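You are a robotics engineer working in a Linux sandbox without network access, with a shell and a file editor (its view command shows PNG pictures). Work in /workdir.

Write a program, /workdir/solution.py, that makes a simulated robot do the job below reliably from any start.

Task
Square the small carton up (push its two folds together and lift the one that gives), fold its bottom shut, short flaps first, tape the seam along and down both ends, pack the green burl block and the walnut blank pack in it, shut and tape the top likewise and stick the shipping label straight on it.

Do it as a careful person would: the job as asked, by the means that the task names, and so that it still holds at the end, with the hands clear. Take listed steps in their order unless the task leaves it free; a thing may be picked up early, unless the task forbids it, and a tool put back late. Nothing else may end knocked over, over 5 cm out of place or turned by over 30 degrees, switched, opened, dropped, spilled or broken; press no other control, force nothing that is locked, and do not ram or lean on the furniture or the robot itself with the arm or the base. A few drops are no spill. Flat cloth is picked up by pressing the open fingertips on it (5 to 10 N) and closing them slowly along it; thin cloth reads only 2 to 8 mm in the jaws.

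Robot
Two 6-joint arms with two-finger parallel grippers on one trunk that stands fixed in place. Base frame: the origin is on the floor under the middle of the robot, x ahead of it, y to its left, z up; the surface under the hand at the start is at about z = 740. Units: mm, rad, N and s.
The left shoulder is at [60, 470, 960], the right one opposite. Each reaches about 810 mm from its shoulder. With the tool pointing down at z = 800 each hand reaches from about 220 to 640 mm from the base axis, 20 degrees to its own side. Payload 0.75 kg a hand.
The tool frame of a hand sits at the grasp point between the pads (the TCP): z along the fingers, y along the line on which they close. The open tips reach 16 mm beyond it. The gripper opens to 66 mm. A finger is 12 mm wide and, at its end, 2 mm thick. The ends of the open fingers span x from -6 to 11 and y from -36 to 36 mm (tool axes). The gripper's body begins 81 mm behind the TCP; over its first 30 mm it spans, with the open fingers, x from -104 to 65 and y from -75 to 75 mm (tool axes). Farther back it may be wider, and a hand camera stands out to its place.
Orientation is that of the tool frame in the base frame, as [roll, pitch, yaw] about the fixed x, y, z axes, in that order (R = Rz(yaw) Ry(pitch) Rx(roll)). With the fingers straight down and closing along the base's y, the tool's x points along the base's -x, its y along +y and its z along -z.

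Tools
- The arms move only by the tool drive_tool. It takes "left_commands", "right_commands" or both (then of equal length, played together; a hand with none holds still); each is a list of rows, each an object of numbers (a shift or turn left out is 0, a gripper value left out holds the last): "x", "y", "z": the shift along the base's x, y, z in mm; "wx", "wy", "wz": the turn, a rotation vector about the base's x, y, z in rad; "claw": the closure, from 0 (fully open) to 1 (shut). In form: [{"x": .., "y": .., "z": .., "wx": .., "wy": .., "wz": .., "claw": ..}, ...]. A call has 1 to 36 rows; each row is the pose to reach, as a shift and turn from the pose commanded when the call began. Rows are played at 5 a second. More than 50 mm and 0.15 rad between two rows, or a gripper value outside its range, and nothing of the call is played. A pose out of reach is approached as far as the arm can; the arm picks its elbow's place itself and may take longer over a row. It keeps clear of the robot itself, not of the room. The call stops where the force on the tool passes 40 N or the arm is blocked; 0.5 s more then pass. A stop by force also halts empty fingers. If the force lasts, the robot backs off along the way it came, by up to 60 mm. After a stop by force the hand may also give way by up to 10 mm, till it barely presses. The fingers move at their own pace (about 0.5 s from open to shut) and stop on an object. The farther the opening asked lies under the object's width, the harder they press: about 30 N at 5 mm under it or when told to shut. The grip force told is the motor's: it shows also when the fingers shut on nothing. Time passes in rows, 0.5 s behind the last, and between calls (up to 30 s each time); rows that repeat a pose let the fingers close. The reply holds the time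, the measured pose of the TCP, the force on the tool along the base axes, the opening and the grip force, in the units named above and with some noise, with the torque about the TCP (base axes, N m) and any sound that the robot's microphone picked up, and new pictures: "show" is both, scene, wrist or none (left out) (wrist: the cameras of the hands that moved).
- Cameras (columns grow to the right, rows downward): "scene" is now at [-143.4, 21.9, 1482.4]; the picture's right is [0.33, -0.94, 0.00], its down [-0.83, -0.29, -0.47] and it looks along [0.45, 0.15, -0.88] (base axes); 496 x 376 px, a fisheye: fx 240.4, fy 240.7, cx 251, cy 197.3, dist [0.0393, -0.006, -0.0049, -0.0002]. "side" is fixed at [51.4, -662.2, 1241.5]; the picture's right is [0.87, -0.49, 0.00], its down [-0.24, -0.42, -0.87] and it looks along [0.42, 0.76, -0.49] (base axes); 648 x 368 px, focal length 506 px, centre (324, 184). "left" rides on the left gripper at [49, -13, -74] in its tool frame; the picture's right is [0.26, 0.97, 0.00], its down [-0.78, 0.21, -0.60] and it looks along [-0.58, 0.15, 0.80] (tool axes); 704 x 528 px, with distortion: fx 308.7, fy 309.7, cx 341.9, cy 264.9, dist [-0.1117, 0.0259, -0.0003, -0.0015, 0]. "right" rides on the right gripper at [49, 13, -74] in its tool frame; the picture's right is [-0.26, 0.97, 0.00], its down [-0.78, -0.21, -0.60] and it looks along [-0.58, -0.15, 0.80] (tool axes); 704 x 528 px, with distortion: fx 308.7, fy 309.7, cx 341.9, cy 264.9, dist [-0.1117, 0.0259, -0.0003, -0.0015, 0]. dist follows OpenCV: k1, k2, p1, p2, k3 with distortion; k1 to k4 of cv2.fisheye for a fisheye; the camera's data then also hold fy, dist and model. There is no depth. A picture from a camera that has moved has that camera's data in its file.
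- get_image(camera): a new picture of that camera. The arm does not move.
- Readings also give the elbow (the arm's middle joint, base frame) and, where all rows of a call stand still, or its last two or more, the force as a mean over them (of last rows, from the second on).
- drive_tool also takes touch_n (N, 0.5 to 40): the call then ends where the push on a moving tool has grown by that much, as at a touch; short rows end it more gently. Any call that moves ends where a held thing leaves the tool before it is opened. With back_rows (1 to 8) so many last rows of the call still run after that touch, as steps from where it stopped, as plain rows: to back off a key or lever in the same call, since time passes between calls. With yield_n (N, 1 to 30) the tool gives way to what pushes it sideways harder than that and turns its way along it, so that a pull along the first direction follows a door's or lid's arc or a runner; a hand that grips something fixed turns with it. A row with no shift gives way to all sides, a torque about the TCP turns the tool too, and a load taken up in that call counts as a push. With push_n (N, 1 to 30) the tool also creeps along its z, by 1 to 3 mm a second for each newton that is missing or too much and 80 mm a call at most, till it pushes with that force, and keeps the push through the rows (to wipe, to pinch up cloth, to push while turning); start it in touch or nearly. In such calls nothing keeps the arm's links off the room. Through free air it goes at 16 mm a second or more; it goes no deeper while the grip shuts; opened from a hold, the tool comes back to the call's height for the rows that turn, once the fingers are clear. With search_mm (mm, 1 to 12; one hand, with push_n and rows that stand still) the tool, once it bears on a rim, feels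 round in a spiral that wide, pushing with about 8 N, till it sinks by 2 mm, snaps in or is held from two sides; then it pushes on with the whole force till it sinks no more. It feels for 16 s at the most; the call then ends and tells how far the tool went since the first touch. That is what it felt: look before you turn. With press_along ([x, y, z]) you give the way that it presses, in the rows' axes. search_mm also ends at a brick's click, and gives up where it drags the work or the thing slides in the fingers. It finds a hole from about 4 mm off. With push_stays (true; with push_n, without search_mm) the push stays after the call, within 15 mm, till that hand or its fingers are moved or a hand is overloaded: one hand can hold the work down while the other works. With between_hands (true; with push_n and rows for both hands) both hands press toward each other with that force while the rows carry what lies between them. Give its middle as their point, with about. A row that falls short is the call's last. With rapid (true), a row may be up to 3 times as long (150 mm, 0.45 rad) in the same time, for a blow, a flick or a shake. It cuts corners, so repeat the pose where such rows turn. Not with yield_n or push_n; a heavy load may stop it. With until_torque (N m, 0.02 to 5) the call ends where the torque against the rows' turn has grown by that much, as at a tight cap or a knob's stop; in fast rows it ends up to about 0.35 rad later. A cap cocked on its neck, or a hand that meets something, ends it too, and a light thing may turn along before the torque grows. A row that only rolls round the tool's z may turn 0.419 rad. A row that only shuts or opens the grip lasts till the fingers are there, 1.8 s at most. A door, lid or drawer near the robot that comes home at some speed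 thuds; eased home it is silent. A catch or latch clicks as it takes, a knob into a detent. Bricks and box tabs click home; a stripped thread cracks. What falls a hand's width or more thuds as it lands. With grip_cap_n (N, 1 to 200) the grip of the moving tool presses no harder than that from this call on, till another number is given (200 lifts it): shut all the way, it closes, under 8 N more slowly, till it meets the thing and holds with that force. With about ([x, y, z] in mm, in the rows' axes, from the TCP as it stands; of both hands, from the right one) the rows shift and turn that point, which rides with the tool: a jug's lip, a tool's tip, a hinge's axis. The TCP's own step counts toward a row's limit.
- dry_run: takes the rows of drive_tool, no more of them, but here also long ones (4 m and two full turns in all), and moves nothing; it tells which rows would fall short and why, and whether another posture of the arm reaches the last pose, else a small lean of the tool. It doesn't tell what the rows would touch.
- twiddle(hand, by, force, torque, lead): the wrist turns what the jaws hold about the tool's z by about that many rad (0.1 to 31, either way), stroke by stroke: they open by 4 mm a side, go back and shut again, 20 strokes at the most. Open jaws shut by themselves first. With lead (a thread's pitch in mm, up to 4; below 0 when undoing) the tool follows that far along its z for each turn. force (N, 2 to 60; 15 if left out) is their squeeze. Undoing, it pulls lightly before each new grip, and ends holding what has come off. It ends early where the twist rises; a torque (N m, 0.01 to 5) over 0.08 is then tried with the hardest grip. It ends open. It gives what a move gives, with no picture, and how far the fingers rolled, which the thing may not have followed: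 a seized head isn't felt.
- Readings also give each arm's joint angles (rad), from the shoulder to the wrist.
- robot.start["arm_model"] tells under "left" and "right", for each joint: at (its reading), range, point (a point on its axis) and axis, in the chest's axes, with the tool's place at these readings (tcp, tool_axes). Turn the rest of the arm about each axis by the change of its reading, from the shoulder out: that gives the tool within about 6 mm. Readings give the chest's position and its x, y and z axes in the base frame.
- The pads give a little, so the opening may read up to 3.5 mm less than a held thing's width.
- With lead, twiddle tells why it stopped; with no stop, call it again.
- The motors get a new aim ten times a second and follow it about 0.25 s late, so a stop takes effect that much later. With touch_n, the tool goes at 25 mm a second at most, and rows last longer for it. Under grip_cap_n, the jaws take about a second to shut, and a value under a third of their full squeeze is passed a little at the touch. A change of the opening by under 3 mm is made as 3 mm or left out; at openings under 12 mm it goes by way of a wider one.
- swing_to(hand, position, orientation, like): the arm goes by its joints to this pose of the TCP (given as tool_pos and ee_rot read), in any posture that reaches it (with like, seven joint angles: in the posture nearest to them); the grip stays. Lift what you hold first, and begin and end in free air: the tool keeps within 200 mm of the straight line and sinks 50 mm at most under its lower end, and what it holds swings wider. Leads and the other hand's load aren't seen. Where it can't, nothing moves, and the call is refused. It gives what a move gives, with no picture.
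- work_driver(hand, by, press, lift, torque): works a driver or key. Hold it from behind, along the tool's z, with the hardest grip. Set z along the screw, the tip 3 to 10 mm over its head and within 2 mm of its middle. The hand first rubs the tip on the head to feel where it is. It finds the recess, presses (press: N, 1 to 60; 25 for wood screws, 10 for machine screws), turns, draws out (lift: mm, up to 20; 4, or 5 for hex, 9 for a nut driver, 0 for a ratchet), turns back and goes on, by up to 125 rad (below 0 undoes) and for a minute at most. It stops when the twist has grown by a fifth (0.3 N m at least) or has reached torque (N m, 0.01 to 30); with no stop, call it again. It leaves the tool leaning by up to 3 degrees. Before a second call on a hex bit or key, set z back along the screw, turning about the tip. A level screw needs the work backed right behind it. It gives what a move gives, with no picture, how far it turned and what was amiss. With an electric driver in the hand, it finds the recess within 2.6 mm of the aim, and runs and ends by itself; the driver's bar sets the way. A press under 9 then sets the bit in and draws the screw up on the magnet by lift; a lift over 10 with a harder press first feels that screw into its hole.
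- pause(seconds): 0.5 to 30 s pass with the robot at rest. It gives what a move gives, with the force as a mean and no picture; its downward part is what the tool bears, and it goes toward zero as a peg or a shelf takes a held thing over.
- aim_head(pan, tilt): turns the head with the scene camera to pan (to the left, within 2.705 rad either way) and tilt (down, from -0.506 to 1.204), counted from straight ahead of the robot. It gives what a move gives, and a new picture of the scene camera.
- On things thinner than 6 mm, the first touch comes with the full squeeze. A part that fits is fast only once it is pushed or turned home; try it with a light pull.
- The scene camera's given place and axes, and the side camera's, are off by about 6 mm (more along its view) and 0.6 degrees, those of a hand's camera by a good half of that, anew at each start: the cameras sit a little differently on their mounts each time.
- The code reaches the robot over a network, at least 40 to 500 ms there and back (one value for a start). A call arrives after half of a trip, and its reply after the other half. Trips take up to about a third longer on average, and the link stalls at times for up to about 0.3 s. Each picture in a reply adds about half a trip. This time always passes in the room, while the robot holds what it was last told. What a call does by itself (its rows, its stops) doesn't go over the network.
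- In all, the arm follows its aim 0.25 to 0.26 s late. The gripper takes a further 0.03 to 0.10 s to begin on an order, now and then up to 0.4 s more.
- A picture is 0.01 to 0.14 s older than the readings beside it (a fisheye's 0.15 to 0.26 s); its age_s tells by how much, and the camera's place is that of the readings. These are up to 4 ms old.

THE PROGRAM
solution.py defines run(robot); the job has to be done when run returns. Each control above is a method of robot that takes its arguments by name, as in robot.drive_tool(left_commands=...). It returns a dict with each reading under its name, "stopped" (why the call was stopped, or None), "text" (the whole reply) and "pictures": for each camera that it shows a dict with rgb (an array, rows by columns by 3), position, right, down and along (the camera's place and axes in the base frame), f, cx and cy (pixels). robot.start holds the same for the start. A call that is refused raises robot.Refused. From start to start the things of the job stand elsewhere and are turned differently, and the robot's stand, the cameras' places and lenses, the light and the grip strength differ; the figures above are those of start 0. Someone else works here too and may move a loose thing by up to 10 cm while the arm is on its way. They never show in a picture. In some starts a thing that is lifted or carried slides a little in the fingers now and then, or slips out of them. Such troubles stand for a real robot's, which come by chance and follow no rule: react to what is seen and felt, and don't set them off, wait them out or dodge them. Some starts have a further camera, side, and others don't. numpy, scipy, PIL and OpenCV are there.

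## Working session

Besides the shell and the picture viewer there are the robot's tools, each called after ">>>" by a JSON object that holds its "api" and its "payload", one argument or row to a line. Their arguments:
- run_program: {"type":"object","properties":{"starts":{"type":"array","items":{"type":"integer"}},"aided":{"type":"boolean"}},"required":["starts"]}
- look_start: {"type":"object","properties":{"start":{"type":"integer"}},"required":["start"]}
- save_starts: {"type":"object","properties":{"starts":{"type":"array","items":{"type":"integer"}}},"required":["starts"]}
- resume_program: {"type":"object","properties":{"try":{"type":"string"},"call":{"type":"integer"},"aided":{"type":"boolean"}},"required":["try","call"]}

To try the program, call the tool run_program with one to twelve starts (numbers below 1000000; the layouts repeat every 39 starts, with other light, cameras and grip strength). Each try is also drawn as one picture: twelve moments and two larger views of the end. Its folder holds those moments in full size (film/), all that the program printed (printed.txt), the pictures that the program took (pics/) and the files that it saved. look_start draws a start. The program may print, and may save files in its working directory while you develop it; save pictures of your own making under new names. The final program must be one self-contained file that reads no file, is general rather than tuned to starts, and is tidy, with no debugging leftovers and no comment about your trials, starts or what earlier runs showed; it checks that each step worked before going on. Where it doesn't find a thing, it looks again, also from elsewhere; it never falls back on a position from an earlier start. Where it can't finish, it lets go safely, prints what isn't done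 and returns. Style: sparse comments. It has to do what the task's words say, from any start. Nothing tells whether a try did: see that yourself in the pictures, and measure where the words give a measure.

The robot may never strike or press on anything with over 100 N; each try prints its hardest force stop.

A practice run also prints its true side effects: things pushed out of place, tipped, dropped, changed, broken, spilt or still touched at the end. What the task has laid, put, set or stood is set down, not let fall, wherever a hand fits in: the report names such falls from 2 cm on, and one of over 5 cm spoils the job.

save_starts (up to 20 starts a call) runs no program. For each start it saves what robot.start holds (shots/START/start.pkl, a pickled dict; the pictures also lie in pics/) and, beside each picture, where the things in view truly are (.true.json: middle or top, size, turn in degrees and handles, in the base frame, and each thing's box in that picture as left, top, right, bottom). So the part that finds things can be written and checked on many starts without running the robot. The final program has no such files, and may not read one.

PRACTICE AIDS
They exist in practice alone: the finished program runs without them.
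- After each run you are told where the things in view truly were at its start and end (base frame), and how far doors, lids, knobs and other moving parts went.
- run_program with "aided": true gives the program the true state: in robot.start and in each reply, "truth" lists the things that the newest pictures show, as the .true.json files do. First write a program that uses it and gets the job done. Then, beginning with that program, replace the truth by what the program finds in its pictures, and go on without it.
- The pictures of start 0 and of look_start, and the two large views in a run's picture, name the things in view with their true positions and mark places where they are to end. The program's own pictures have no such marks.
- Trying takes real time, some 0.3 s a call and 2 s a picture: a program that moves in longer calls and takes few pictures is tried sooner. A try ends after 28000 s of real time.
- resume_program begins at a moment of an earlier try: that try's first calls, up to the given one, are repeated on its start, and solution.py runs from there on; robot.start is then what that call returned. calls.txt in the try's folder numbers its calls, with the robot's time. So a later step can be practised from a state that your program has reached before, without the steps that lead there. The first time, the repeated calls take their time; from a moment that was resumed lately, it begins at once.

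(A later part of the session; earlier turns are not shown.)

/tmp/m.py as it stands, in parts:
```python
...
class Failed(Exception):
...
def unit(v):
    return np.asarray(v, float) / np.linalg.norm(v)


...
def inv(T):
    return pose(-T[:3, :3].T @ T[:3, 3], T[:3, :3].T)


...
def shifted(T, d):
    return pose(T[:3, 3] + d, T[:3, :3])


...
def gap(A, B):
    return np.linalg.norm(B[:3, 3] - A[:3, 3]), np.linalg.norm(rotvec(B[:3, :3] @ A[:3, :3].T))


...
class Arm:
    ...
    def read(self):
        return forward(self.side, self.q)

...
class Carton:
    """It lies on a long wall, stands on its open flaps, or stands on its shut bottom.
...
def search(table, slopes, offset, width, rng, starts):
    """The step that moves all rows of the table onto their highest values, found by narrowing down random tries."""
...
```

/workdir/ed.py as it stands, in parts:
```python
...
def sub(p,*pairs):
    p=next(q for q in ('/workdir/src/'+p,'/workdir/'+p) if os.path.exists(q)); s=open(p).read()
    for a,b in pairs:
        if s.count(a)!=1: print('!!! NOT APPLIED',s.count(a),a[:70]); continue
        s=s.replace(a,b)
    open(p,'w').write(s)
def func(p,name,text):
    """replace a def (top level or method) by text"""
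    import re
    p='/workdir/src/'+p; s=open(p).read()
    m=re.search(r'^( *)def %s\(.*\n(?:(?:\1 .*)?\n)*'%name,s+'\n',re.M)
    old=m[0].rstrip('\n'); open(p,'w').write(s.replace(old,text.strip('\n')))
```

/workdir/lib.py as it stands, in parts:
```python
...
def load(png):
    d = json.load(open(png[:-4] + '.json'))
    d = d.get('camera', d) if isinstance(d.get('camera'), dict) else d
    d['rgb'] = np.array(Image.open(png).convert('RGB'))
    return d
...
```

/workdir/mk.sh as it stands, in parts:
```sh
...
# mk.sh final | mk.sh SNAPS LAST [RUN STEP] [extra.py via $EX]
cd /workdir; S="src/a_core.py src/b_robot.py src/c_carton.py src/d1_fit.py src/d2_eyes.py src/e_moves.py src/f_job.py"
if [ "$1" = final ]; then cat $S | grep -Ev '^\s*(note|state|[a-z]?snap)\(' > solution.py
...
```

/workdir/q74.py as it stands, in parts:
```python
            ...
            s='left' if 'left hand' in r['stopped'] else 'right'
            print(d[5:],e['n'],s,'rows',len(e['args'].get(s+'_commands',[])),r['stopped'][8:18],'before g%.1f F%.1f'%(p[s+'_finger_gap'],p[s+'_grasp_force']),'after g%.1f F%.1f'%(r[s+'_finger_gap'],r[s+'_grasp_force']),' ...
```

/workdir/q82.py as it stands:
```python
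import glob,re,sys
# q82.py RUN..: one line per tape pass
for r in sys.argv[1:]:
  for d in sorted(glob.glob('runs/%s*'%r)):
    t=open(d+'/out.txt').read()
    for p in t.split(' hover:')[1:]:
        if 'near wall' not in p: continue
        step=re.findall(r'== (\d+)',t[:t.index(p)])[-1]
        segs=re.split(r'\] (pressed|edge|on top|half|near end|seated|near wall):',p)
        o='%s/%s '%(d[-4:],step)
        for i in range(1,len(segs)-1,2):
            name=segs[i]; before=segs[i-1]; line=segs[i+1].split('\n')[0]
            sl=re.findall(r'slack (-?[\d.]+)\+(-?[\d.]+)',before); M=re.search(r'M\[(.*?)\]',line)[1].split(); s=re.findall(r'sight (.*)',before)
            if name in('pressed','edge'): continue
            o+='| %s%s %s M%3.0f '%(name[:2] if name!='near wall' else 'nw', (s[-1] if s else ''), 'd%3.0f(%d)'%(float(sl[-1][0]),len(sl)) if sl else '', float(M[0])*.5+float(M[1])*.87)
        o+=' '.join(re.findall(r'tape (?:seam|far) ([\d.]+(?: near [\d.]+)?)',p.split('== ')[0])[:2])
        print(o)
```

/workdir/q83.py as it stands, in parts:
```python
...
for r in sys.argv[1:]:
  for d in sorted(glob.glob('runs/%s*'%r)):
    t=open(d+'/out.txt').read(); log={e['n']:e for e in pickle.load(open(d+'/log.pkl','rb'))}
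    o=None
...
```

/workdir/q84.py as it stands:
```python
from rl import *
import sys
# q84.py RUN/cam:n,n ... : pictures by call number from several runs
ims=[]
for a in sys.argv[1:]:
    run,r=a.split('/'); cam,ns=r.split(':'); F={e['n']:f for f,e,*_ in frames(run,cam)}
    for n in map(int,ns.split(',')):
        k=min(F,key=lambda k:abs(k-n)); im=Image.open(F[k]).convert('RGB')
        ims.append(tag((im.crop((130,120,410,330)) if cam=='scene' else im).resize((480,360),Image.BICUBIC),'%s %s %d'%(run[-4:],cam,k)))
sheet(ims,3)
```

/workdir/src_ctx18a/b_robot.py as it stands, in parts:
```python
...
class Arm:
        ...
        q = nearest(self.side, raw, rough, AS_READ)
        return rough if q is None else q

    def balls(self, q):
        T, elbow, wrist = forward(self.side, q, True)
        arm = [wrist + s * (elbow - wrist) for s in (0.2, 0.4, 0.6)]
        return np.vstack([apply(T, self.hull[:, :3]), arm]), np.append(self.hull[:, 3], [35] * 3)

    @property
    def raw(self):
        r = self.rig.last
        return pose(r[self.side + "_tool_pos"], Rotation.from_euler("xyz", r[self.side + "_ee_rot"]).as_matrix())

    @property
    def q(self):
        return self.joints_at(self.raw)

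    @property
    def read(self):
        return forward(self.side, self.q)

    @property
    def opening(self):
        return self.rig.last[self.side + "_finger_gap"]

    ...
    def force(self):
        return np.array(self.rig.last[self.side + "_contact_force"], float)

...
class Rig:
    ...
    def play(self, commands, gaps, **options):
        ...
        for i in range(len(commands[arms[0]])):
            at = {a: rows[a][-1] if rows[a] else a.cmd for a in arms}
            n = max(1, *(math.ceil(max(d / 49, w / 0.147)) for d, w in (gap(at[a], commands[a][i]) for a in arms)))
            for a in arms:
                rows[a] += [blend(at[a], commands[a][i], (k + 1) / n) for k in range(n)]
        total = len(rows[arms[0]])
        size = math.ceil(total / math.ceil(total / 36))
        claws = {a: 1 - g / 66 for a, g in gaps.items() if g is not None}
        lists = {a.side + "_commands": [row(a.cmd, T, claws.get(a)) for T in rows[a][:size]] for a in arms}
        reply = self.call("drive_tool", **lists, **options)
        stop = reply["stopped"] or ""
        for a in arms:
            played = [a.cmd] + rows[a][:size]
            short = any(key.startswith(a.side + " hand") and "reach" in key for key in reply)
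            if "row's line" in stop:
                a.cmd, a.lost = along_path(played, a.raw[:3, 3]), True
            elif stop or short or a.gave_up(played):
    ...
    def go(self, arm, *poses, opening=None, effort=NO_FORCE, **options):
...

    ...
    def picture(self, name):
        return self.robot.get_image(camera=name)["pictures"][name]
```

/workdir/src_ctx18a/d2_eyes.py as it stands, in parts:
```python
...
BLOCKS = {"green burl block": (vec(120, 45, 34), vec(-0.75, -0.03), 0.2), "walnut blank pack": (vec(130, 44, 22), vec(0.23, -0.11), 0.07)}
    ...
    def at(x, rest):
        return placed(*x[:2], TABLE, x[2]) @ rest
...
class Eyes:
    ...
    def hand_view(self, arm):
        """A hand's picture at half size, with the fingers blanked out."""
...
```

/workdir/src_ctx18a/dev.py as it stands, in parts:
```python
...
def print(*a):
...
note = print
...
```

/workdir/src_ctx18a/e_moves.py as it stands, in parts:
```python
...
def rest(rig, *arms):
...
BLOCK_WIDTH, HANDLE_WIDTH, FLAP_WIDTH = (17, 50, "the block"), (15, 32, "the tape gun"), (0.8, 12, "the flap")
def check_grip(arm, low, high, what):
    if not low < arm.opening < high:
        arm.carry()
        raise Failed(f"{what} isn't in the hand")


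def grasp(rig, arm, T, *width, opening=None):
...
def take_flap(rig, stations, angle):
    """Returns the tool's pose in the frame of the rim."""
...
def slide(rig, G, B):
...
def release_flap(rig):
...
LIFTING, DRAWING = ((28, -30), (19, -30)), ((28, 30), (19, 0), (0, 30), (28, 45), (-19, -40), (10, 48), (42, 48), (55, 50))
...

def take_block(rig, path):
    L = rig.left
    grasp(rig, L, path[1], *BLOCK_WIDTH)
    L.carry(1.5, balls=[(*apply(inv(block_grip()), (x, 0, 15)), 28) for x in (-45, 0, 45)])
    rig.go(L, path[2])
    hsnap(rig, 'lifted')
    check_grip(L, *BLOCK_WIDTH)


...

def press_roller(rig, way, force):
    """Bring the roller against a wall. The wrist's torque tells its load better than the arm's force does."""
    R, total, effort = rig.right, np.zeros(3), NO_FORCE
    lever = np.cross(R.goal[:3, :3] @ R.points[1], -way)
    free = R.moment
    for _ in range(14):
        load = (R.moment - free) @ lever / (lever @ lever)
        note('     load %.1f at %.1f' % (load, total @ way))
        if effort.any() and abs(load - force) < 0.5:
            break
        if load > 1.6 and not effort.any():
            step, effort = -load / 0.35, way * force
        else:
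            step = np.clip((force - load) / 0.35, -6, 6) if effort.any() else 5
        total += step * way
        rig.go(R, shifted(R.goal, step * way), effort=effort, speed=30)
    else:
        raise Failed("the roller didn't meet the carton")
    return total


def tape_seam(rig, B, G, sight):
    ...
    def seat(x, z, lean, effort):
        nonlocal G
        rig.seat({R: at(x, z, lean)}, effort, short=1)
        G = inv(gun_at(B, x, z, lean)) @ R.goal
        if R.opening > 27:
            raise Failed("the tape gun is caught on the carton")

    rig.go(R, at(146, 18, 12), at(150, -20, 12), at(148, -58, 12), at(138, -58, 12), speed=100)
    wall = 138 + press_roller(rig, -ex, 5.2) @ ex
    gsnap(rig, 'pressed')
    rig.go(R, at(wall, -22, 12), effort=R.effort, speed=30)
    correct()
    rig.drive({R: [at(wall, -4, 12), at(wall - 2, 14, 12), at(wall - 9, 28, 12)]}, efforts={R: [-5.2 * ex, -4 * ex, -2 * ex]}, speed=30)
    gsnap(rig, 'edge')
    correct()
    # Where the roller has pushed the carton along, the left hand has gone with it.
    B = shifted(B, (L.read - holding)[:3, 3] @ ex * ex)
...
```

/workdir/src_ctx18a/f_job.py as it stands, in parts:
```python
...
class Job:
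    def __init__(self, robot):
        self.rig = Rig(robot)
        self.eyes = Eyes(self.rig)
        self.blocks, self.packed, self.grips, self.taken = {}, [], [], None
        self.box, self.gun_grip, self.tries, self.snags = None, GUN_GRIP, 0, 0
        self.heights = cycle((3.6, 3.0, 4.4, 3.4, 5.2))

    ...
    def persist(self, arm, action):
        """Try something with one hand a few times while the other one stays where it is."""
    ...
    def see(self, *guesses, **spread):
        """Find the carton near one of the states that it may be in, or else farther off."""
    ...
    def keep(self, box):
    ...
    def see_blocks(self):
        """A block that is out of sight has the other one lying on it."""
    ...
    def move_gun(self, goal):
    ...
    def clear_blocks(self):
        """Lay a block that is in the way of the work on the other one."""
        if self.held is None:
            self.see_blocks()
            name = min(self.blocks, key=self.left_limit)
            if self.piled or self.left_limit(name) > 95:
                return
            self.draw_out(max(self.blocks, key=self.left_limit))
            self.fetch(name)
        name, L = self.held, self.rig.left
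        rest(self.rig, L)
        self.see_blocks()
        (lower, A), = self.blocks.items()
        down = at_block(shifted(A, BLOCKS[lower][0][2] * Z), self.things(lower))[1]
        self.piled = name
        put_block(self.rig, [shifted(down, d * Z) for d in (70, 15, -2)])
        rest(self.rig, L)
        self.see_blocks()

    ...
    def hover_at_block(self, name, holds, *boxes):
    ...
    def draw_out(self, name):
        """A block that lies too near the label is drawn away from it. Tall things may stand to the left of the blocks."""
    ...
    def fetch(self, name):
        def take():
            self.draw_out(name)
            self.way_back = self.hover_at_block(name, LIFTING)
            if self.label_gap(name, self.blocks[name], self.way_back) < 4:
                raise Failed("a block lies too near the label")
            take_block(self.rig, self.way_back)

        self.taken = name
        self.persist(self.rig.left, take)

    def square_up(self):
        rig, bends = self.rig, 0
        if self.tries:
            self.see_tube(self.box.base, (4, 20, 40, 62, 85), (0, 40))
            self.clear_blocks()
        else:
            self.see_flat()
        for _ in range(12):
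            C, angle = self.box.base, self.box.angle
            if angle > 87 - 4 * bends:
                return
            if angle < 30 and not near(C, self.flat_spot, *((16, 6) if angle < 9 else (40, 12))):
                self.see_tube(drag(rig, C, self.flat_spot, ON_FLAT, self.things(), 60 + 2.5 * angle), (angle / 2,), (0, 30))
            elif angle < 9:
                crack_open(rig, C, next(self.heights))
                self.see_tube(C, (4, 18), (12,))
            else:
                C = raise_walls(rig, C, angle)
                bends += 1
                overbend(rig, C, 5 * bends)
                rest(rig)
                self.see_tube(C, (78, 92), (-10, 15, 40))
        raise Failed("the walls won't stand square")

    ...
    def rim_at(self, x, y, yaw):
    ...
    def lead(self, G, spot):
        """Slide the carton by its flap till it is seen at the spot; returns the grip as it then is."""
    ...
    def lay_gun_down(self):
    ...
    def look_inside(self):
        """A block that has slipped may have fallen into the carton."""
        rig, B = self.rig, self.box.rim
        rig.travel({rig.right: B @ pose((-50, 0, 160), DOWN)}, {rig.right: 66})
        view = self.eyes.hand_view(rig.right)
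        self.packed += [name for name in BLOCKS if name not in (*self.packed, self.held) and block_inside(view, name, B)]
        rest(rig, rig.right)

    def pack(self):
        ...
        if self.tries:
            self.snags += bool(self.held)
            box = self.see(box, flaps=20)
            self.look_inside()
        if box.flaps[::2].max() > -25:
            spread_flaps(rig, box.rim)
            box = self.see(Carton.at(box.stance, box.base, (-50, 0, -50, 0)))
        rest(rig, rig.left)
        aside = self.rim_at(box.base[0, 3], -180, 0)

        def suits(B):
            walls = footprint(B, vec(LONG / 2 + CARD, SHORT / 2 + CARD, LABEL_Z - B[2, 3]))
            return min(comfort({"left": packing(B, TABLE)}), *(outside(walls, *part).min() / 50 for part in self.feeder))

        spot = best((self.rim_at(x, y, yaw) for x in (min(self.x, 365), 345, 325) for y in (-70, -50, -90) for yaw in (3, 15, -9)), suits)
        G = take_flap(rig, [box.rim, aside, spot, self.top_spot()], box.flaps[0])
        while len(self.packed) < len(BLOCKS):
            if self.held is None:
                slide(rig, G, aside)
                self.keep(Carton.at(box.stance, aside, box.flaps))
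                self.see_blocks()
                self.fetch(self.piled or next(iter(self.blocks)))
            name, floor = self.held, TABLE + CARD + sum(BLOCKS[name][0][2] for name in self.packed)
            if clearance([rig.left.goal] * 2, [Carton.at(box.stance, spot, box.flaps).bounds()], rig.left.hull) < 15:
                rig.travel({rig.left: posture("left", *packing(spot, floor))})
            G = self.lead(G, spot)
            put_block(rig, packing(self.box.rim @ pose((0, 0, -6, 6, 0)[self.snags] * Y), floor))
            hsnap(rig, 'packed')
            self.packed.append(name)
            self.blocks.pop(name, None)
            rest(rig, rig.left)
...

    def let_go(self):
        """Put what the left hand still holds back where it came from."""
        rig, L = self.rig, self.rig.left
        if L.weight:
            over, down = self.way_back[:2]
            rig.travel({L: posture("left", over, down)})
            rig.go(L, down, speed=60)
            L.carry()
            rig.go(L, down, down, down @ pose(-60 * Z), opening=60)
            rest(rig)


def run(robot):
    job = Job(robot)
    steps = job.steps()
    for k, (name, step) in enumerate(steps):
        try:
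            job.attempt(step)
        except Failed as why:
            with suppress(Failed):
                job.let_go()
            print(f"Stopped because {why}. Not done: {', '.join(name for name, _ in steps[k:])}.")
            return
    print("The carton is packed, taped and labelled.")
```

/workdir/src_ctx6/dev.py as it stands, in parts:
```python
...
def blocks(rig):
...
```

View /workdir/v/m.png

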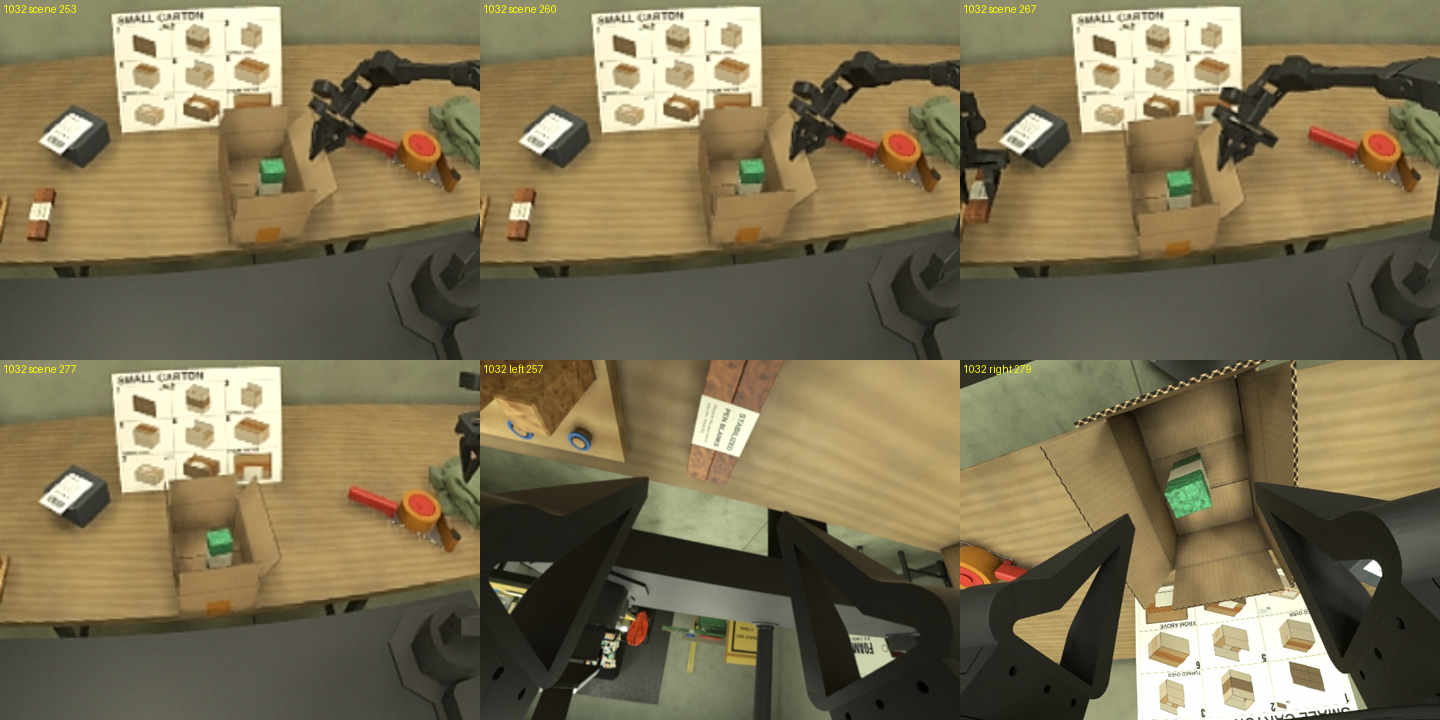

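```bash
cd /workdir && grep -h "lifted L" runs/09[567]*/out.txt | awk '{print $8}' | sort | uniq -c; cat > lt2.py <<'E'
import pickle,sys,glob,numpy as np
# lt2.py RUN side n0 n1
f=lambda a:str(np.round(a).astype(int).tolist()).replace(',','')
s={'l':'left','r':'right'}[sys.argv[2]]
for e in pickle.load(open(glob.glob('runs/%s*'%sys.argv[1])[0]+'/log.pkl','rb')):
    r=e['reply']
    if int(sys.argv[3])<=e['n']<=int(sys.argv[4]) and e['name']!='get_image':
        print(e['n'],'t%.1f'%r['time_s'],len(e['args'].get(s+'_commands',[])),f(r[s+'_tool_pos']),f(np.degrees(r[s+'_ee_rot'])),'F',f(r[s+'_contact_force']),'M',f(np.array(r[s+'_moment'])*100),'g%.1f %.0fN'%(r[s+'_finger_gap'],r[s+'_grasp_force']),(r.get('stopped') or '')[11:60],r.get('heard',''))
E
python3 lt2.py 097_start1032 l 238 250;  python3 lt2.py 097_start1032 l 263 268; python3 q84.py 097_start1032/scene:238,245 097_start1032/left:240
```

```text
      1 g34
     27 g43
     52 g44
     14 g45
239 t485.4 29 [401 213 877] [-180 30 61] F [-3 2 0] M [4 4 1] g66.0 0N  
241 t488.7 13 [372 165 765] [-180 30 61] F [0 1 1] M [-2 0 2] g66.0 0N  
242 t490.6 5 [370 166 763] [-179 30 61] F [2 1 6] M [25 6 -8] g33.5 31N  
243 t491.9 4 [345 166 872] [-179 30 61] F [2 -1 -3] M [8 -7 3] g33.5 31N  
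244 t494.1 0 [345 166 872] [-179 30 61] F [2 -1 -4] M [6 -10 -2] g33.5 30N  
246 t497.9 15 [354 17 964] [-175 31 102] F [0 0 0] M [17 2 -2] g33.5 31N  
247 t502.5 20 [360 -103 785] [-175 30 103] F [-2 4 1] M [-13 1 0] g33.5 31N  
248 t503.7 3 [362 -105 772] [-175 30 103] F [-3 5 1] M [-15 -1 -6] g33.5 31N  
249 t504.9 3 [366 -106 772] [-175 31 103] F [2 -1 2] M [9 7 -3] g62.3 0N  
250 t509.0 18 [354 15 958] [-174 30 103] F [3 -4 1] M [3 0 3] g62.5 0N  
263 t552.1 13 [349 302 761] [180 26 6] F [0 0 1] M [0 3 1] g66.0 0N  
264 t553.9 5 [348 302 760] [180 27 6] F [0 0 2] M [-9 -6 -5] g43.5 32N  
265 t555.3 4 [326 303 869] [180 28 6] F [2 -1 -3] M [-2 2 -1] g43.5 32N  
266 t557.5 0 [326 303 870] [179 27 6] F [2 -1 -3] M [-2 0 3] g43.5 31N  
268 t562.9 22 [359 18 963] [-175 32 101] F [0 0 0] M [-1 -1 2] g43.5 31N  
```

View /workdir/v/m.png

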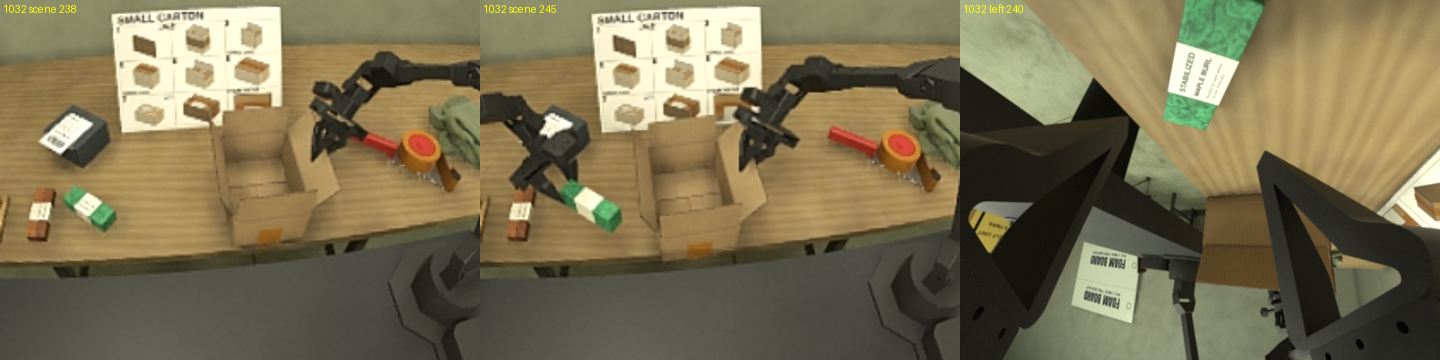

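```bash
cd /workdir && sed -n 1,94p src/d2_eyes.py | grep -n "" | sed -n 1,60p | cut -d: -f2- ; grep -n "def block_model" -A14 src/d2_eyes.py | cut -d- -f2-; grep -n "def find_block" -A48 src/d2_eyes.py | cut -d- -f2-
```

```text
PLATFORM = np.array([(-242, -605, 833), (178, -605, 833), (178, 605, 833), (-242, 605, 833)], float)
WOOD, GREY, RED, ORANGE = vec(0, 0), vec(-0.18, 0.31), vec(0.83, 0.13), vec(0.26, -0.57)
BLOCKS = {"green burl block": (vec(120, 45, 34), vec(-0.75, -0.03), 0.2), "walnut blank pack": (vec(130, 44, 22), vec(0.23, -0.11), 0.07)}
LABEL, LABEL_Z = vec(114, 76), 815.0
ROLL, ROLLER, ROLLER_R = vec(39, 8, 29), vec(141.5, -50.5, 29), 12.0
CELL = 4.0
ARM_SPREAD = vec(*np.radians([1, 1, 1, 3, 3, 3]), 8, 8, 5)


def grid(us, vs):
    return np.array([(u, v) for u in us for v in vs], float)


def ring(centre, r):
    a = np.linspace(0, 2 * math.pi, 10, endpoint=False)
    return np.column_stack([np.cos(a), np.sin(a)]) * r + centre


def on(T, points, z=0.0):
    return apply(T, np.column_stack([points, np.full(len(points), z)]))


def orange(colour):
    return like(colour, ORANGE, 0.2)


def white(colour):
    return like(colour, GREY, 0.15) * np.clip((colour.mean(-1) - 1.05) / 0.25, 0, 1)


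def match(view, z, area, turns, marks, pad=70):
    """The place and turn at which a pattern shows best in a level plane, and how well (0 to 1).

    A mark holds a map over the picture, the points where it is high and those where it is low."""
    xs, ys = (np.arange(a - pad * CELL, b + pad * CELL, CELL) for a, b in area)
    px = view.project(np.stack([*np.meshgrid(xs, ys, indexing="ij"), np.full((len(xs), len(ys)), z)], -1))
    maps = [view.sample(m.astype(np.float32), px) for m, _, _ in marks]
    best = (-1.0,)
    for yaw in turns:
        def mean(m, points):
            cells = np.rint(np.reshape(points, (-1, 2)) @ rz(math.radians(yaw))[:2, :2].T / CELL).astype(int) + pad
            return sum(m[i:i + len(xs) - 2 * pad, j:j + len(ys) - 2 * pad] for i, j in cells) / max(len(cells), 1)

        score = np.prod([np.clip(mean(m, high) - mean(m, low), 0, 1) + 0.1 for m, (_, high, low) in zip(maps, marks)], 0)
        i, j = np.unravel_index(score.argmax(), score.shape)
        best = max(best, (score[i, j] ** (1 / len(marks)) - 0.1, xs[i + pad], ys[j + pad], yaw))
    return best[1:], best[0]


def find_table_edge(view):
    xs, ys = np.arange(200, 400, 2.0), np.arange(-600, 200, 10.0)
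    colour = np.median(view.sample(view.image, view.project(np.stack([*np.meshgrid(xs, ys, indexing="ij"), np.full((len(xs), len(ys)), TABLE)], -1))), 1)
    return xs[np.argmax((like(colour, WOOD, 0.1) > 0.5) & (colour.mean(1) > 0.78))]


def block_model(name):
    """A model is a pair: what gives its edges at a pose, and what tells whether two colours may meet at one."""
    size, shade, width = BLOCKS[name]
58:def block_model(name):
    """A model is a pair: what gives its edges at a pose, and what tells whether two colours may meet at one."""
    size, shade, width = BLOCKS[name]
    hx, hy, h = size / (2, 2, 1)

    def edges(T):
        posts = [pieces(*apply(T, [(s * hx, t * hy, 0), (s * hx, t * hy, h)]), 1) for s, t in grid((-1, 1), (-1, 1))]
        return np.vstack([rectangle(T, hx, hy, (5, 2, 5, 2), z) for z in (0, h)] + posts), 1, [(T @ pose(h / 2 * Z), size / 2 - 1)]

    def gate(a, b):
        return np.max([like(a, shade, width * 1.5), like(b, shade, width * 1.5), np.abs(like(a, WOOD, 0.1) - like(b, WOOD, 0.1))], 0) * 0.5

    return edges, gate


350, 520))):
    size, shade, width = BLOCKS[name]
    own, light = like(view.image, shade, width) * (view.image.mean(2) > 0.3), white(view.image)
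    ends = grid(size[0] / 2 - vec(32, 20, 8), (-12, 0, 12))
    guess, score = match(view, floor + size[2], area, range(-90, 90, 10),
                         [(own, ends, []), (own, -ends, []), (light, grid((-10, 0, 10), (-12, 0, 12)), grid((-10, 10), (-34, 34)))], 20)
    return fit_level(view, block_model(name), guess, floor, 0.25) if score > 0.35 else None


def block_colour(name):
    _, shade, width = BLOCKS[name]
    return lambda colour: like(colour, shade, 1.6 * width) * (like(colour, WOOD, 0.08) < 0.5)


def block_seen_at(view, name, A):
    size = BLOCKS[name][0]
    end = grid(size[0] / 2 - vec(22, 14, 6), (-15, 0, 15))
    shares = [view.shows(on(A, s * end, size[2]), block_colour(name)) for s in (1, -1)]
    note('   block shows', I(np.array(shares) * 100))
    return min(shares) > 0.6


def block_inside(view, name, B):
    share = view.shows(on(B, grid(range(-96, 97, 8), range(-64, 65, 8)), 30 - DEEP), block_colour(name))
    note('   inside', name, '%.2f' % share)
    return share > 0.08


def find_label(view):
    light = white(view.image)
    dark = like(view.image, GREY, 0.12) * (view.image.mean(2) < 0.9)
    hx, hy = LABEL / 2
    side = grid((-20, 0, 20, 40), (hy + 9,))
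    guess, score = match(view, LABEL_Z, ((380, 760), (-200, 450)), range(-70, 71, 5),
                         [(light, grid((-50, -25, 0, 25, 50), (-32, 0, 32)), []), (dark, side, []), (dark, side * (1, -1), []), (dark, grid((hx + 12,), (-25, 0, 25)), [])], 24)
    return fit_level(view, label_model(), guess, LABEL_Z, 0.4) if score > 0.35 else None


def prism(points, *heights):
    return np.vstack([on(np.eye(4), np.array(points, float), z) for z in heights])


# The gun lies on its side plate; after a fall it may stand on its belly, back or head, or lie on its other side.
GUN_RESTS = [pose(z * Z, rot(Y, -pitch) @ rot(X, roll)) @ pose(-29 * Z)
             for z, pitch, roll in ((29, 0, 0), (45.6, 6.7, 90), (49, 20.5, -90), (87, -48, -90), (29, 0, 180))]
HANDLE, REEL = prism(grid((-150, -25), (-25, -9)), 18, 41), prism(ring(ROLL[:2], 53), 7, 52)
NOSE = prism([(70, -36), (137, -61), (150, -53)], 8, 50)
PLATE = prism([(-38, 25), (-38, -30), (148, -52), (140, -28), (50, 25)], 1)
HUBS = [prism(ring(ROLL[:2], 36), z) for z in (4, 54)]
```

```bash
cd /workdir && awk '/^== 5/{p=1} /on top/{p=0} p' runs/097_start1043/out.txt | cut -c1-120 | tail -18 | tr '\n' ';'; echo; for d in runs/09[567]*; do n=$(grep -c "\] arc" $d/out.txt); b=$(awk '/^== 2/{p=1} /^== 3/{p=0} p' $d/out.txt | grep -c STOPPED.*blocked); [ $((n+b)) -gt 1 ] && { echo "-- $d"; awk '/^== 2/{p=1} /^== 3/{p=0} p' $d/out.txt | grep -E "arc|blocked.*hand on something$|see|STOPPED" | grep -v "held thing" | cut -c1-110; }; done; grep -h "block shows" runs/09[567]*/out.txt | sort | uniq -c | sort -rn | awk '{printf "%s×%s %s; ",$1,$4,$5}'
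```

```text
   gun shows 4799 4719;[157 t322] hover: ? g22 e[0 1 2] F[-4 -1 -6] M[2 4 5];   close [-8.3  0.8 -1.7 -0.6  0.   0.9] 0.81;   sight [111 -9 37];     load 0.0 at 0.0;     load 0.1 at 5.0;     load 0.2 at 10.0;     load 0.8 at 15.0;     load 1.8 at 20.0;     load 4.9 at 14.9;[164 t329] pressed: ? g22 e[3 -1 0] F[0 -2 -6] M[-39 -68 2];   close [-0.1  0.   0.3  0.2 -0.1  0.1] 0.77;   sight [121 1 -33];[167 t334] edge: ? g22 e[1 5 -6] F[1 0 -6] M[3 0 -2];   close [ 0.1 -0.  -0.2 -0.1 -0.   0. ] 0.81;   sight [115 1 30];     slack -1.0+7.5 F [4 1 2];     slack 6.5+1.0 F [4 -1 4];
-- runs/095_start1015
[65 t123] see lying [398 -134 0 2 0 0 0 0 0] 1.00 true ?
[73 t145] see lying [366 -223 0 1 0 1 -1 -2 0] 0.82 true ?
[74 t145] see lying [366 -222 0 2 0 0 0 0 0] 1.00 true ?
  [85] STOPPED stopped in row 31 (right hand): the arm was blocked (hand on something
[93 t183] see lying [362 -208 -1 1 0 1 -1 -2 0] 0.83 true ?
[94 t183] see lying [360 -206 -1 2 0 0 0 0 0] 1.00 true ?
[102 t205] see lying [362 -228 -1 1 0 1 -1 -2 0] 0.84 true ?
[103 t205] see lying [361 -226 -1 2 0 0 0 0 0] 1.00 true ?
[114 t228] arc | L e[-5 4 0] F[2 15 14] g14 | R e[9 -29 6] F[-1 -33 9] g14 ?
[120 t239] see lying [358 -210 -1 1 0 1 -1 -2 0] 0.84 true ?
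[121 t239] see lying [356 -209 -1 2 0 0 0 0 0] 1.00 true ?
[128 t258] see lying [360 -228 -1 1 0 1 -1 -2 0] 0.84 true ?
[129 t258] see lying [359 -226 -1 2 0 0 0 0 0] 1.00 true ?
[140 t282] arc | L e[-4 3 0] F[2 10 7] g14 | R e[5 8 5] F[-1 -9 7] g14 ?
[146 t293] see lying [356 -210 -1 16 0 0 -1 -3 0] 0.79 true ?
[167 t339] see lying [354 -200 -3 85 0 0 -1 -2 0] 0.86 true ?
-- runs/095_start1038
[48 t84] see lying [409 -52 38 2 0 0 0 0 0] 1.00 true ?
[56 t107] see lying [355 -216 3 2 0 2 -2 -2 0] 0.77 true ?
[57 t107] see lying [356 -215 3 2 0 0 0 0 0] 1.00 true ?
[68 t131] arc | L e[-33 -13 0] F[-1 -2 0] g12 | R e[-6 21 0] F[-1 -1 -2] g15 ?
[74 t142] see lying [337 -223 13 2 0 0 0 -2 0] 0.80 true ?
[75 t142] see lying [337 -221 13 2 0 0 0 0 0] 1.00 true ?
[83 t162] see lying [355 -222 4 2 0 1 -1 -2 0] 0.77 true ?
[84 t162] see lying [356 -221 4 2 0 0 0 0 0] 1.00 true ?
[95 t185] arc | L e[-8 4 0] F[-1 14 11] g12 | R e[9 -28 6] F[2 -31 8] g12 ?
[101 t197] see lying [351 -202 5 2 0 0 -1 -2 0] 0.78 true ?
[102 t197] see lying [351 -201 5 2 0 0 0 0 0] 1.00 true ?
[110 t216] see lying [356 -222 2 2 0 2 -1 -2 0] 0.77 true ?
[111 t216] see lying [356 -220 2 2 0 0 0 0 0] 1.00 true ?
[122 t240] arc | L e[-4 2 0] F[2 7 9] g12 | R e[5 7 5] F[1 -8 5] g12 ?
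[128 t251] see lying [355 -206 3 17 0 0 -1 -1 0] 0.81 true ?
[149 t297] see lying [356 -192 2 85 0 0 0 -1 0] 0.87 true ?
-- runs/096_start1025
[48 t84] see lying [426 -108 14 2 0 0 0 0 0] 1.00 true ?
[56 t105] see lying [371 -194 1 2 0 2 -2 -2 0] 0.80 true ?
[57 t105] see lying [372 -193 1 2 0 0 0 0 0] 1.00 true ?
[65 t126] see lying [366 -196 -1 2 0 2 -1 -2 0] 0.80 true ?
[66 t126] see lying [366 -195 -1 2 0 0 0 0 0] 1.00 true ?
[77 t150] arc | L e[-41 -23 0] F[1 -2 3] g14 | R e[-4 22 1] F[0 0 -2] g12 ?
[83 t161] see lying [337 -220 14 2 0 0 -1 -2 0] 0.83 true ?
[84 t161] see lying [337 -218 14 2 0 0 0 0 0] 1.00 true ?
[92 t182] see lying [355 -202 3 2 0 1 -1 -2 0] 0.78 true ?
[93 t182] see lying [355 -201 3 2 0 0 0 0 0] 1.00 true ?
  [104] STOPPED stopped in row 31 (right hand): the arm was blocked (hand on something
[112 t223] see lying [348 -187 2 1 0 0 0 -2 0] 0.84 true ?
[113 t223] see lying [347 -185 2 2 0 0 0 0 0] 1.00 true ?
[125 t249] arc | L e[-3 2 0] F[1 10 7] g13 | R e[4 7 6] F[-1 -11 8] g13 ?
[131 t260] see lying [345 -170 3 18 0 0 -1 -1 0] 0.83 true ?
[155 t309] see lying [345 -155 2 93 0 0 1 -2 1] 0.87 true ?
-- runs/097_start1035
[48 t88] see lying [488 -67 -2 2 0 0 0 0 0] 1.00 true ?
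[56 t110] see lying [362 -223 0 1 0 2 -2 -2 0] 0.78 true ?
[57 t110] see lying [361 -221 0 2 0 0 0 0 0] 1.00 true ?
  [68] STOPPED stopped in row 31 (right hand): the arm was blocked (hand on something
[76 t150] see lying [356 -208 -1 1 0 0 -1 -1 0] 0.74 true ?
[77 t150] see lying [354 -207 -1 2 0 0 0 0 0] 1.00 true ?
[86 t173] see lying [359 -226 0 1 0 1 -1 -1 0] 0.78 true ?
[87 t173] see lying [358 -225 0 2 0 0 0 0 0] 1.00 true ?
  [98] STOPPED stopped in row 31 (right hand): the arm was blocked (hand on something
[106 t213] see lying [353 -213 0 1 0 0 0 -1 0] 0.71 true ?
[107 t213] see lying [351 -212 0 2 0 0 0 0 0] 1.00 true ?
[116 t236] see lying [357 -227 0 1 0 1 -2 -1 0] 0.78 true ?
[117 t236] see lying [357 -226 0 2 0 0 0 0 0] 1.00 true ?
[128 t261] arc | L e[-8 2 1] F[1 10 8] g14 | R e[6 7 7] F[-1 -10 8] g14 ?
[134 t272] see lying [357 -211 1 17 0 0 -1 -1 0] 0.83 true ?
[157 t322] see lying [356 -198 1 84 0 0 1 0 0] 0.85 true ?
73×[100 100]; 10×[100 67]; 5×[78 67]; 4×[89 67]; 3×[100 33]; 2×[80 67]; 2×[75 100]; 2×[67 67]; 2×[67 100]; 2×[56 100]; 1×[89 78]; 1×[89 100]; 1×[75 67]; 1×[75 33]; 1×[67 78]; 1×[60 78]; 1×[56 33]; 1×[50 100]; 1×[40 67]; 1×[33 33]; 1×[33 100]; 1×[29 67]; 1×[25 33]; 1×[25 0]; 1×[20 56]; 1×[20 33]; 1×[100 89]; 1×[100 78]; 
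```

```bash
cd /workdir && python3 - <<'E'
import glob,re
rows=[]
for d in sorted(glob.glob('runs/09[567]*')):
    t=open(d+'/out.txt').read()
    for p in t.split(' hover:')[1:]:
        L=[(float(a),float(b)) for a,b in re.findall(r'load ([-\d.]+) at ([-\d.]+)',p)]
        if not L or 'pressed' not in p: continue
        k=next(i for i,(a,b) in enumerate(L) if i+1<len(L) and L[i+1][1]<b)
        F=re.search(r'pressed.*F\[(-?\d+)',p)[1]; far=re.findall(r'tape far ([\d.]+)',p.split('== ')[0])
        rows.append((L[-1][1]-L[k+1][1],'%s %s %s F%s %s'%(d[-4:],L[k][0],'/'.join('%.1f'%a for a,b in L[k+1:]),F,far[0] if far and far[0]!='1.00' else '')))
print('; '.join('%.0f: %s'%r for r in sorted(rows)))
E
python3 q82.py 097 | cut -c1-140 | head -14
```

```text
-7: 1052 1.6 4.3/6.3/6.6/6.0/5.1 F1 ; -4: 1016 1.9 4.0/6.6/6.0/5.7/5.4 F2 ; 0: 1015 1.6 4.7 F2 ; 0: 1019 2.2 5.2 F1 ; 0: 1022 2.0 4.7 F0 ; 0: 1023 1.8 4.7 F2 ; 0: 1024 2.2 4.9 F0 ; 0: 1024 2.6 4.7 F1 ; 0: 1027 1.9 4.7 F0 ; 0: 1030 2.1 5.1 F0 ; 0: 1030 2.6 5.1 F0 ; 0: 1038 2.2 4.8 F1 ; 0: 1039 1.6 5.1 F2 ; 0: 1041 1.8 4.9 F1 ; 0: 1043 1.8 4.9 F0 0.00; 0: 1043 1.8 4.9 F2 ; 0: 1053 2.4 4.9 F1 ; 2: 1026 2.0 4.5/4.9 F5 ; 2: 1019 1.9 4.4/4.7 F6 ; 4: 1027 2.0 4.5/4.6/4.8 F7 ; 4: 1019 2.0 4.4/4.7/4.8 F8 ; 4: 1052 2.4 4.7/4.3/5.1 F6 ; 4: 1034 2.0 4.7/4.3/4.7 F8 ; 4: 1019 2.0 4.4/4.5/4.9 F9 ; 4: 1035 1.7 4.5/4.5/5.0 F9 ; 4: 1029 1.8 4.4/4.5/4.9 F7 ; 4: 1051 1.7 4.5/4.4/4.8 F7 ; 4: 1035 1.9 4.5/4.3/4.8 F8 ; 4: 1022 1.8 4.4/4.4/4.8 F8 ; 4: 1038 2.2 4.5/4.4/5.4 F9 ; 5: 1041 1.9 4.6/4.2/5.3 F7 ; 5: 1017 2.0 4.5/4.2/4.7 F8 ; 5: 1053 1.9 4.7/4.0/4.8 F8 ; 5: 1014 1.9 4.7/4.0/5.3 F8 ; 5: 1022 1.9 4.5/4.2/5.1 F8 ; 5: 1026 1.8 4.6/4.1/5.0 F8 ; 5: 1039 2.3 4.6/4.0/4.9 F7 ; 5: 1052 1.7 4.2/4.4/5.0 F8 ; 5: 1019 1.8 4.4/4.3/4.9 F8 ; 5: 1034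 1.7 4.6/4.0/4.9 F8 ; 5: 1042 1.8 4.5/4.1/5.2 F8 ; 5: 1029 2.1 4.4/4.7/4.7/5.1 F7 ; 5: 1051 2.2 4.2/4.3/4.9 F8 ; 5: 1040 2.1 4.6/3.9/5.2 F8 ; 5: 1032 2.2 4.2/4.3/4.9 F8 ; 6: 1036 2.2 4.1/4.4/5.1 F7 ; 6: 1015 2.0 4.6/3.8/4.8 F8 0.92; 6: 1020 1.9 4.3/4.1/4.8 F9 ; 6: 1020 1.8 4.7/3.7/4.9 F8 ; 6: 1018 1.7 4.5/3.8/4.7 F6 ; 6: 1042 1.9 4.5/3.8/5.2 F8 ; 6: 1037 2.1 4.2/4.0/4.8 F6 ; 6: 1017 2.0 4.6/4.1/4.7/4.9 F9 0.92; 6: 1025 2.0 4.3/4.4/4.7/4.9 F8 ; 6: 1053 2.7 4.6/4.2/4.5/5.7 F8 ; 7: 1023 2.1 4.7/4.0/4.6/5.1 F9 ; 7: 1036 2.2 4.4/4.1/4.6/5.0 F8 ; 7: 1043 1.9 4.4/4.3/4.5/4.9 F7 ; 7: 1040 1.7 4.4/4.3/4.5/5.0 F9 ; 7: 1023 2.1 4.7/4.1/4.3/4.8 F8 ; 7: 1016 2.5 4.3/4.6/4.6/4.7/4.8 F7 ; 8: 1025 2.3 4.3/4.6/4.6/4.6/5.0 F9 ; 8: 1014 2.0 4.2/4.0/4.7/4.9 F7 ; 10: 1021 1.7 4.1/4.4/4.1/4.6/4.9 F7 ; 11: 1037 1.8 3.8/4.0/4.5/4.6/4.7 F8 ; 11: 1021 1.6 3.7/4.1/4.4/4.5/4.9 F7 ; 12: 1018 2.1 4.2/3.9/4.1/4.3/4.7 F8 ; 12: 1028 2.1 4.0/3.7/4.1/4.6/5.3 F7 ; 12: 1028 2.0 4.0/3.8/4.1/4.6/4.8 F8 ; 13: 1031 2.5 4.0/4.0/4.0/4.1/5.0 F8 ; 14: 1033 2.5 4.1/4.1/4.6/4.1/4.3/4.8 F8 ; 15: 1032 1.9 2.8/3.5/3.7/5.1 F10 ; 15: 1044 1.8 4.3/3.9/4.0/4.4/4.5/4.6/4.9 F7 ; 17: 1033 1.7 3.7/4.2/4.0/4.0/4.2/5.2 F8 ; 18: 1031 1.9 3.9/3.8/4.0/4.2/4.4/4.6/5.0 F8 ; 20: 1044 2.2 3.8/3.9/4.1/4.3/4.3/4.6/4.7/5.4 F8 
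1019/5 | on[107 4 12] d 22(4) M 45 | ha[9 -6 8] d  5(2) M 52 | ne d -1(3) M 55 | se d  7(3) M 93 | nw  M 83 1.00 near 1.00 1.00
1019/9 | on[109 2 12] d 23(4) M 64 | ha[10 -5 11] d  3(2) M 69 | ne d -1(3) M 55 | se d  4(2) M 90 | nw  M 95 1.00 near 1.00 1.00
1022/5 | on[111 -4 12] d 20(4) M 46 | ha[9 -7 9] d  5(2) M 60 | ne d  1(4) M 52 | se d  2(2) M 93 | nw  M 78 1.00 near 1.00 1.00
1022/9 | on[106 4 13] d 21(4) M 58 | ha[9 -3 7] d  6(2) M 61 | ne d  1(4) M 53 | se d  4(3) M 94 | nw  M 87 1.00 near 1.00 1.00
1031/5 | on[90 6 15] d 19(4) M 48 | ha[10 -5 10] d  4(2) M 46 | ne d -1(3) M 53 | se d 17(5) M102 | nw  M 99 1.00 near 1.00 1.00
1031/9 | on[93 3 15] d 21(4) M 57 | ha[9 -4 7] d  7(2) M 45 | ne d -1(3) M 61 | se d 10(3) M 91 | nw  M 86 1.00 near 1.00 1.00
1032/5 | on[106 -2 12] d 20(4) M 48 | ha[10 -1 11] d  2(2) M 58 | ne d  1(4) M 58 | se d  5(3) M 93 | nw  M 95 1.00 near 1.00 1.00
1033/5 | on[94 -2 15] d 20(4) M 50 | ha[8 -6 11] d  4(2) M 48 | ne d  1(4) M 51 | se d 21(5) M100 | nw  M102 1.00 near 1.00 1.00
1033/9 | on[94 0 15] d 18(4) M 48 | ha[8 0 1] d 12(3) M 62 | ne d -1(3) M 59 | se d 12(3) M105 | nw  M101 1.00 near 1.00 1.00
1034/5 | on[112 2 11] d 21(4) M 46 | ha[9 -4 8] d  6(2) M 51 | ne d -1(3) M 45 | se d 10(4) M 95 | nw  M100 1.00 near 1.00 1.00
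1034/9 | on[110 3 12] d 21(4) M 55 | ha[10 -4 10] d  4(2) M 59 | ne d -1(3) M 57 | se d 11(4) M101 | nw  M107 1.00 near 1.00 1.00
1035/5 | on[107 -3 12] d 20(4) M 46 | ha[9 -3 11] d  2(2) M 37 | ne d -1(3) M 54 | se d  4(3) M101 | nw  M 97 1.00 near 1.00 1.00
1035/9 | on[106 4 12] d 22(4) M 61 | haNone d  1(2) M 50 | ne d -1(3) M 56 | se d  1(2) M 95 | nw  M 94 1.00 near 1.00 1.00
1039/5 | on[102 -5 12] d 15(3) M 44 | ha[10 -4 12] d  2(2) M 49 | ne d  1(4) M 46 | se d -1(1) M 94 | nw  M 86 1.00 near 1.00 1.00
```

```bash
cd /workdir && cat > /tmp/e8.py <<'E'
import sys; sys.path.insert(0,'/workdir')
from ed import *
func('src/e_moves.py','press_roller','''def press_roller(rig, way, force):
    """Bring the roller against a wall; returns how far it went. The wrist's torque tells its load better than the arm's force does."""
    R = rig.right
    start, free, lever = R.goal, R.moment, np.cross(R.goal[:3, :3] @ R.points[1], -way)
    for _ in range(16):
        load = (R.moment - free) @ lever / (lever @ lever)
        note('     load %.1f at %.1f' % (load, gap(start, R.goal)[0]))
        if load > 1.6 and not R.effort.any():
            rig.go(R, effort=force * way)
        elif load < force - 0.4:
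            rig.go(R, shifted(R.goal, min((force - load) / 0.35 + 1, 5) * way), effort=R.effort, speed=30)
        else:
            return gap(start, R.goal)[0]
    raise Failed("the roller didn't meet the carton")
''')
sub('src/e_moves.py',('wall = 138 + press_roller(rig, -ex, 5.2) @ ex','wall = 138 - press_roller(rig, -ex, 5.2)'),
('''    if not low < arm.opening < high:
''','''    if not low < arm.opening < high or arm.squeeze < 3:
'''),
('''def take_block(rig, path):
    L = rig.left
    grasp(rig, L, path[1], *BLOCK_WIDTH)
''','''def lift_block(rig, path):
    L = rig.left
'''))
sub('src/b_robot.py',('''    @property
    def force(self):''','''    @property
    def squeeze(self):
        return self.rig.last[self.side + "_grasp_force"]

    @property
    def force(self):'''))
sub('src/f_job.py',('cycle((3.6, 3.0, 4.4, 3.4, 5.2))','cycle((3.9, 4.6, 3.3, 5.3, 4.3))'),
('''            take_block(self.rig, self.way_back)
''','''            grasp(self.rig, L, self.way_back[1], *BLOCK_WIDTH)
            if not block_held(self.eyes.hand_view(L), name, L.read @ inv(self.way_back[1]) @ self.blocks[name]):
                raise Failed("the block isn't held where it should be")
            lift_block(self.rig, self.way_back)
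'''),
('''        self.taken = name
        self.persist(self.rig.left, take)''','''        self.taken, L = name, self.rig.left
        self.persist(L, take)'''),
('''        if self.tries:
            with suppress(Failed):
                self.move_gun(self.parking)
''','''        if self.tries:
            self.lay_gun_down()
            with suppress(Failed):
                self.move_gun(self.parking)
'''),
('''        if self.tries:
            self.snags += bool(self.held)
            box = self.see(box, flaps=20)
            self.look_inside()
''','''        aside = self.rim_at(self.tumbled.base[0, 3], -180, 0)
        if self.tries:
            box = self.see(box, flaps=20)
            if self.held:
                self.snags += 1
                self.lead(take_flap(rig, [box.rim, aside], box.flaps[0]), aside)
                release_flap(rig)
                self.put_back()
                box = self.see(self.box)
            self.look_inside()
'''),
('''        aside = self.rim_at(box.base[0, 3], -180, 0)
''',''),
('if name not in (*self.packed, self.held) and block_inside','if name not in self.packed and block_inside'),
('''            if self.held is None:
                slide(rig, G, aside)
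                self.keep(Carton.at(box.stance, aside, box.flaps))
                self.see_blocks()
                self.fetch(self.piled or next(iter(self.blocks)))
''','''            slide(rig, G, aside)
            self.keep(Carton.at(box.stance, aside, box.flaps))
            self.see_blocks()
            self.fetch(self.piled or next(iter(self.blocks)))
'''),
('def let_go(self):','def put_back(self):'),('job.let_go()','job.put_back()'))
sub('src/d2_eyes.py',('''def block_inside(''','''def block_held(view, name, A):
    return True


def block_inside('''))
E
python3 /tmp/e8.py; cat > ex/n1.py <<'E'
def _test(self):
    rig, L, out = self.rig, self.rig.left, []
    for name in BLOCKS:
        self.draw_out(name)
        path = self.hover_at_block(name, LIFTING); A = self.blocks[name]
        ax = unit(-path[1][:3, 2] * (1, 1, 0))
        for d in (0, -20, 20):
            try:
                grasp(rig, L, shifted(path[1], d * ax), *BLOCK_WIDTH)
                v = self.eyes.hand_view(L)
                out.append((name, d, v.__dict__, L.read @ inv(path[1]) @ A)); pickle.dump(out, open('held.pkl', 'wb'))
            except Failed as e: print('F', e)
            rig.go(L, opening=62, hold=2)
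        rig.go(L, path[1], path[0]); rest(rig, L)
Job.steps = lambda self: [('survey', self.survey), ('test', lambda: _test(self))]
E
EX=ex/n1.py ./mk.sh 1 11; grep -h grasp_force -r /dev/null; python3 - <<'E'
import pickle,glob,collections
c=collections.Counter()
for d in glob.glob('/workdir/runs/097*'):
    cl={}
    for e in pickle.load(open(d+'/log.pkl','rb')):
        r=e['reply']
        for s in('left','right'):
            rows=e['args'].get(s+'_commands',[])
            if rows and 'claw' in rows[-1]: cl[s]=rows[-1]['claw']
            if cl.get(s)==1 and s+'_finger_gap' in r: c[(min(int(r[s+'_finger_gap'])//10*10,20), min(int(r[s+'_grasp_force'])//3*3,15))]+=1
print(sorted(c.items()))
E
```

```text
[((0, 0), 1), ((0, 6), 1), ((0, 15), 508), ((20, 15), 1360)]Traceback (most recent call last):
  File "/tmp/e8.py", line 3, in <module>
    func('src/e_moves.py','press_roller','''def press_roller(rig, way, force):
    ~~~~^^^^^^^^^^^^^^^^^^^^^^^^^^^^^^^^^^^^^^^^^^^^^^^^^^^^^^^^^^^^^^^^^^^^^^
        """Bring the roller against a wall; returns how far it went. The wrist's torque tells its load better than the arm's force does."""
        ^^^^^^^^^^^^^^^^^^^^^^^^^^^^^^^^^^^^^^^^^^^^^^^^^^^^^^^^^^^^^^^^^^^^^^^^^^^^^^^^^^^^^^^^^^^^^^^^^^^^^^^^^^^^^^^^^^^^^^^^^^^^^^^^^^^
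    ...<11 lines>...
        raise Failed("the roller didn't meet the carton")
        ^^^^^^^^^^^^^^^^^^^^^^^^^^^^^^^^^^^^^^^^^^^^^^^^^
    ''')
    ^^^^
  File "/workdir/ed.py", line 11, in func
    p='/workdir/src/'+p; s=open(p).read()
                           ~~~~^^^
FileNotFoundError: [Errno 2] No such file or directory: '/workdir/src/src/e_moves.py'
```

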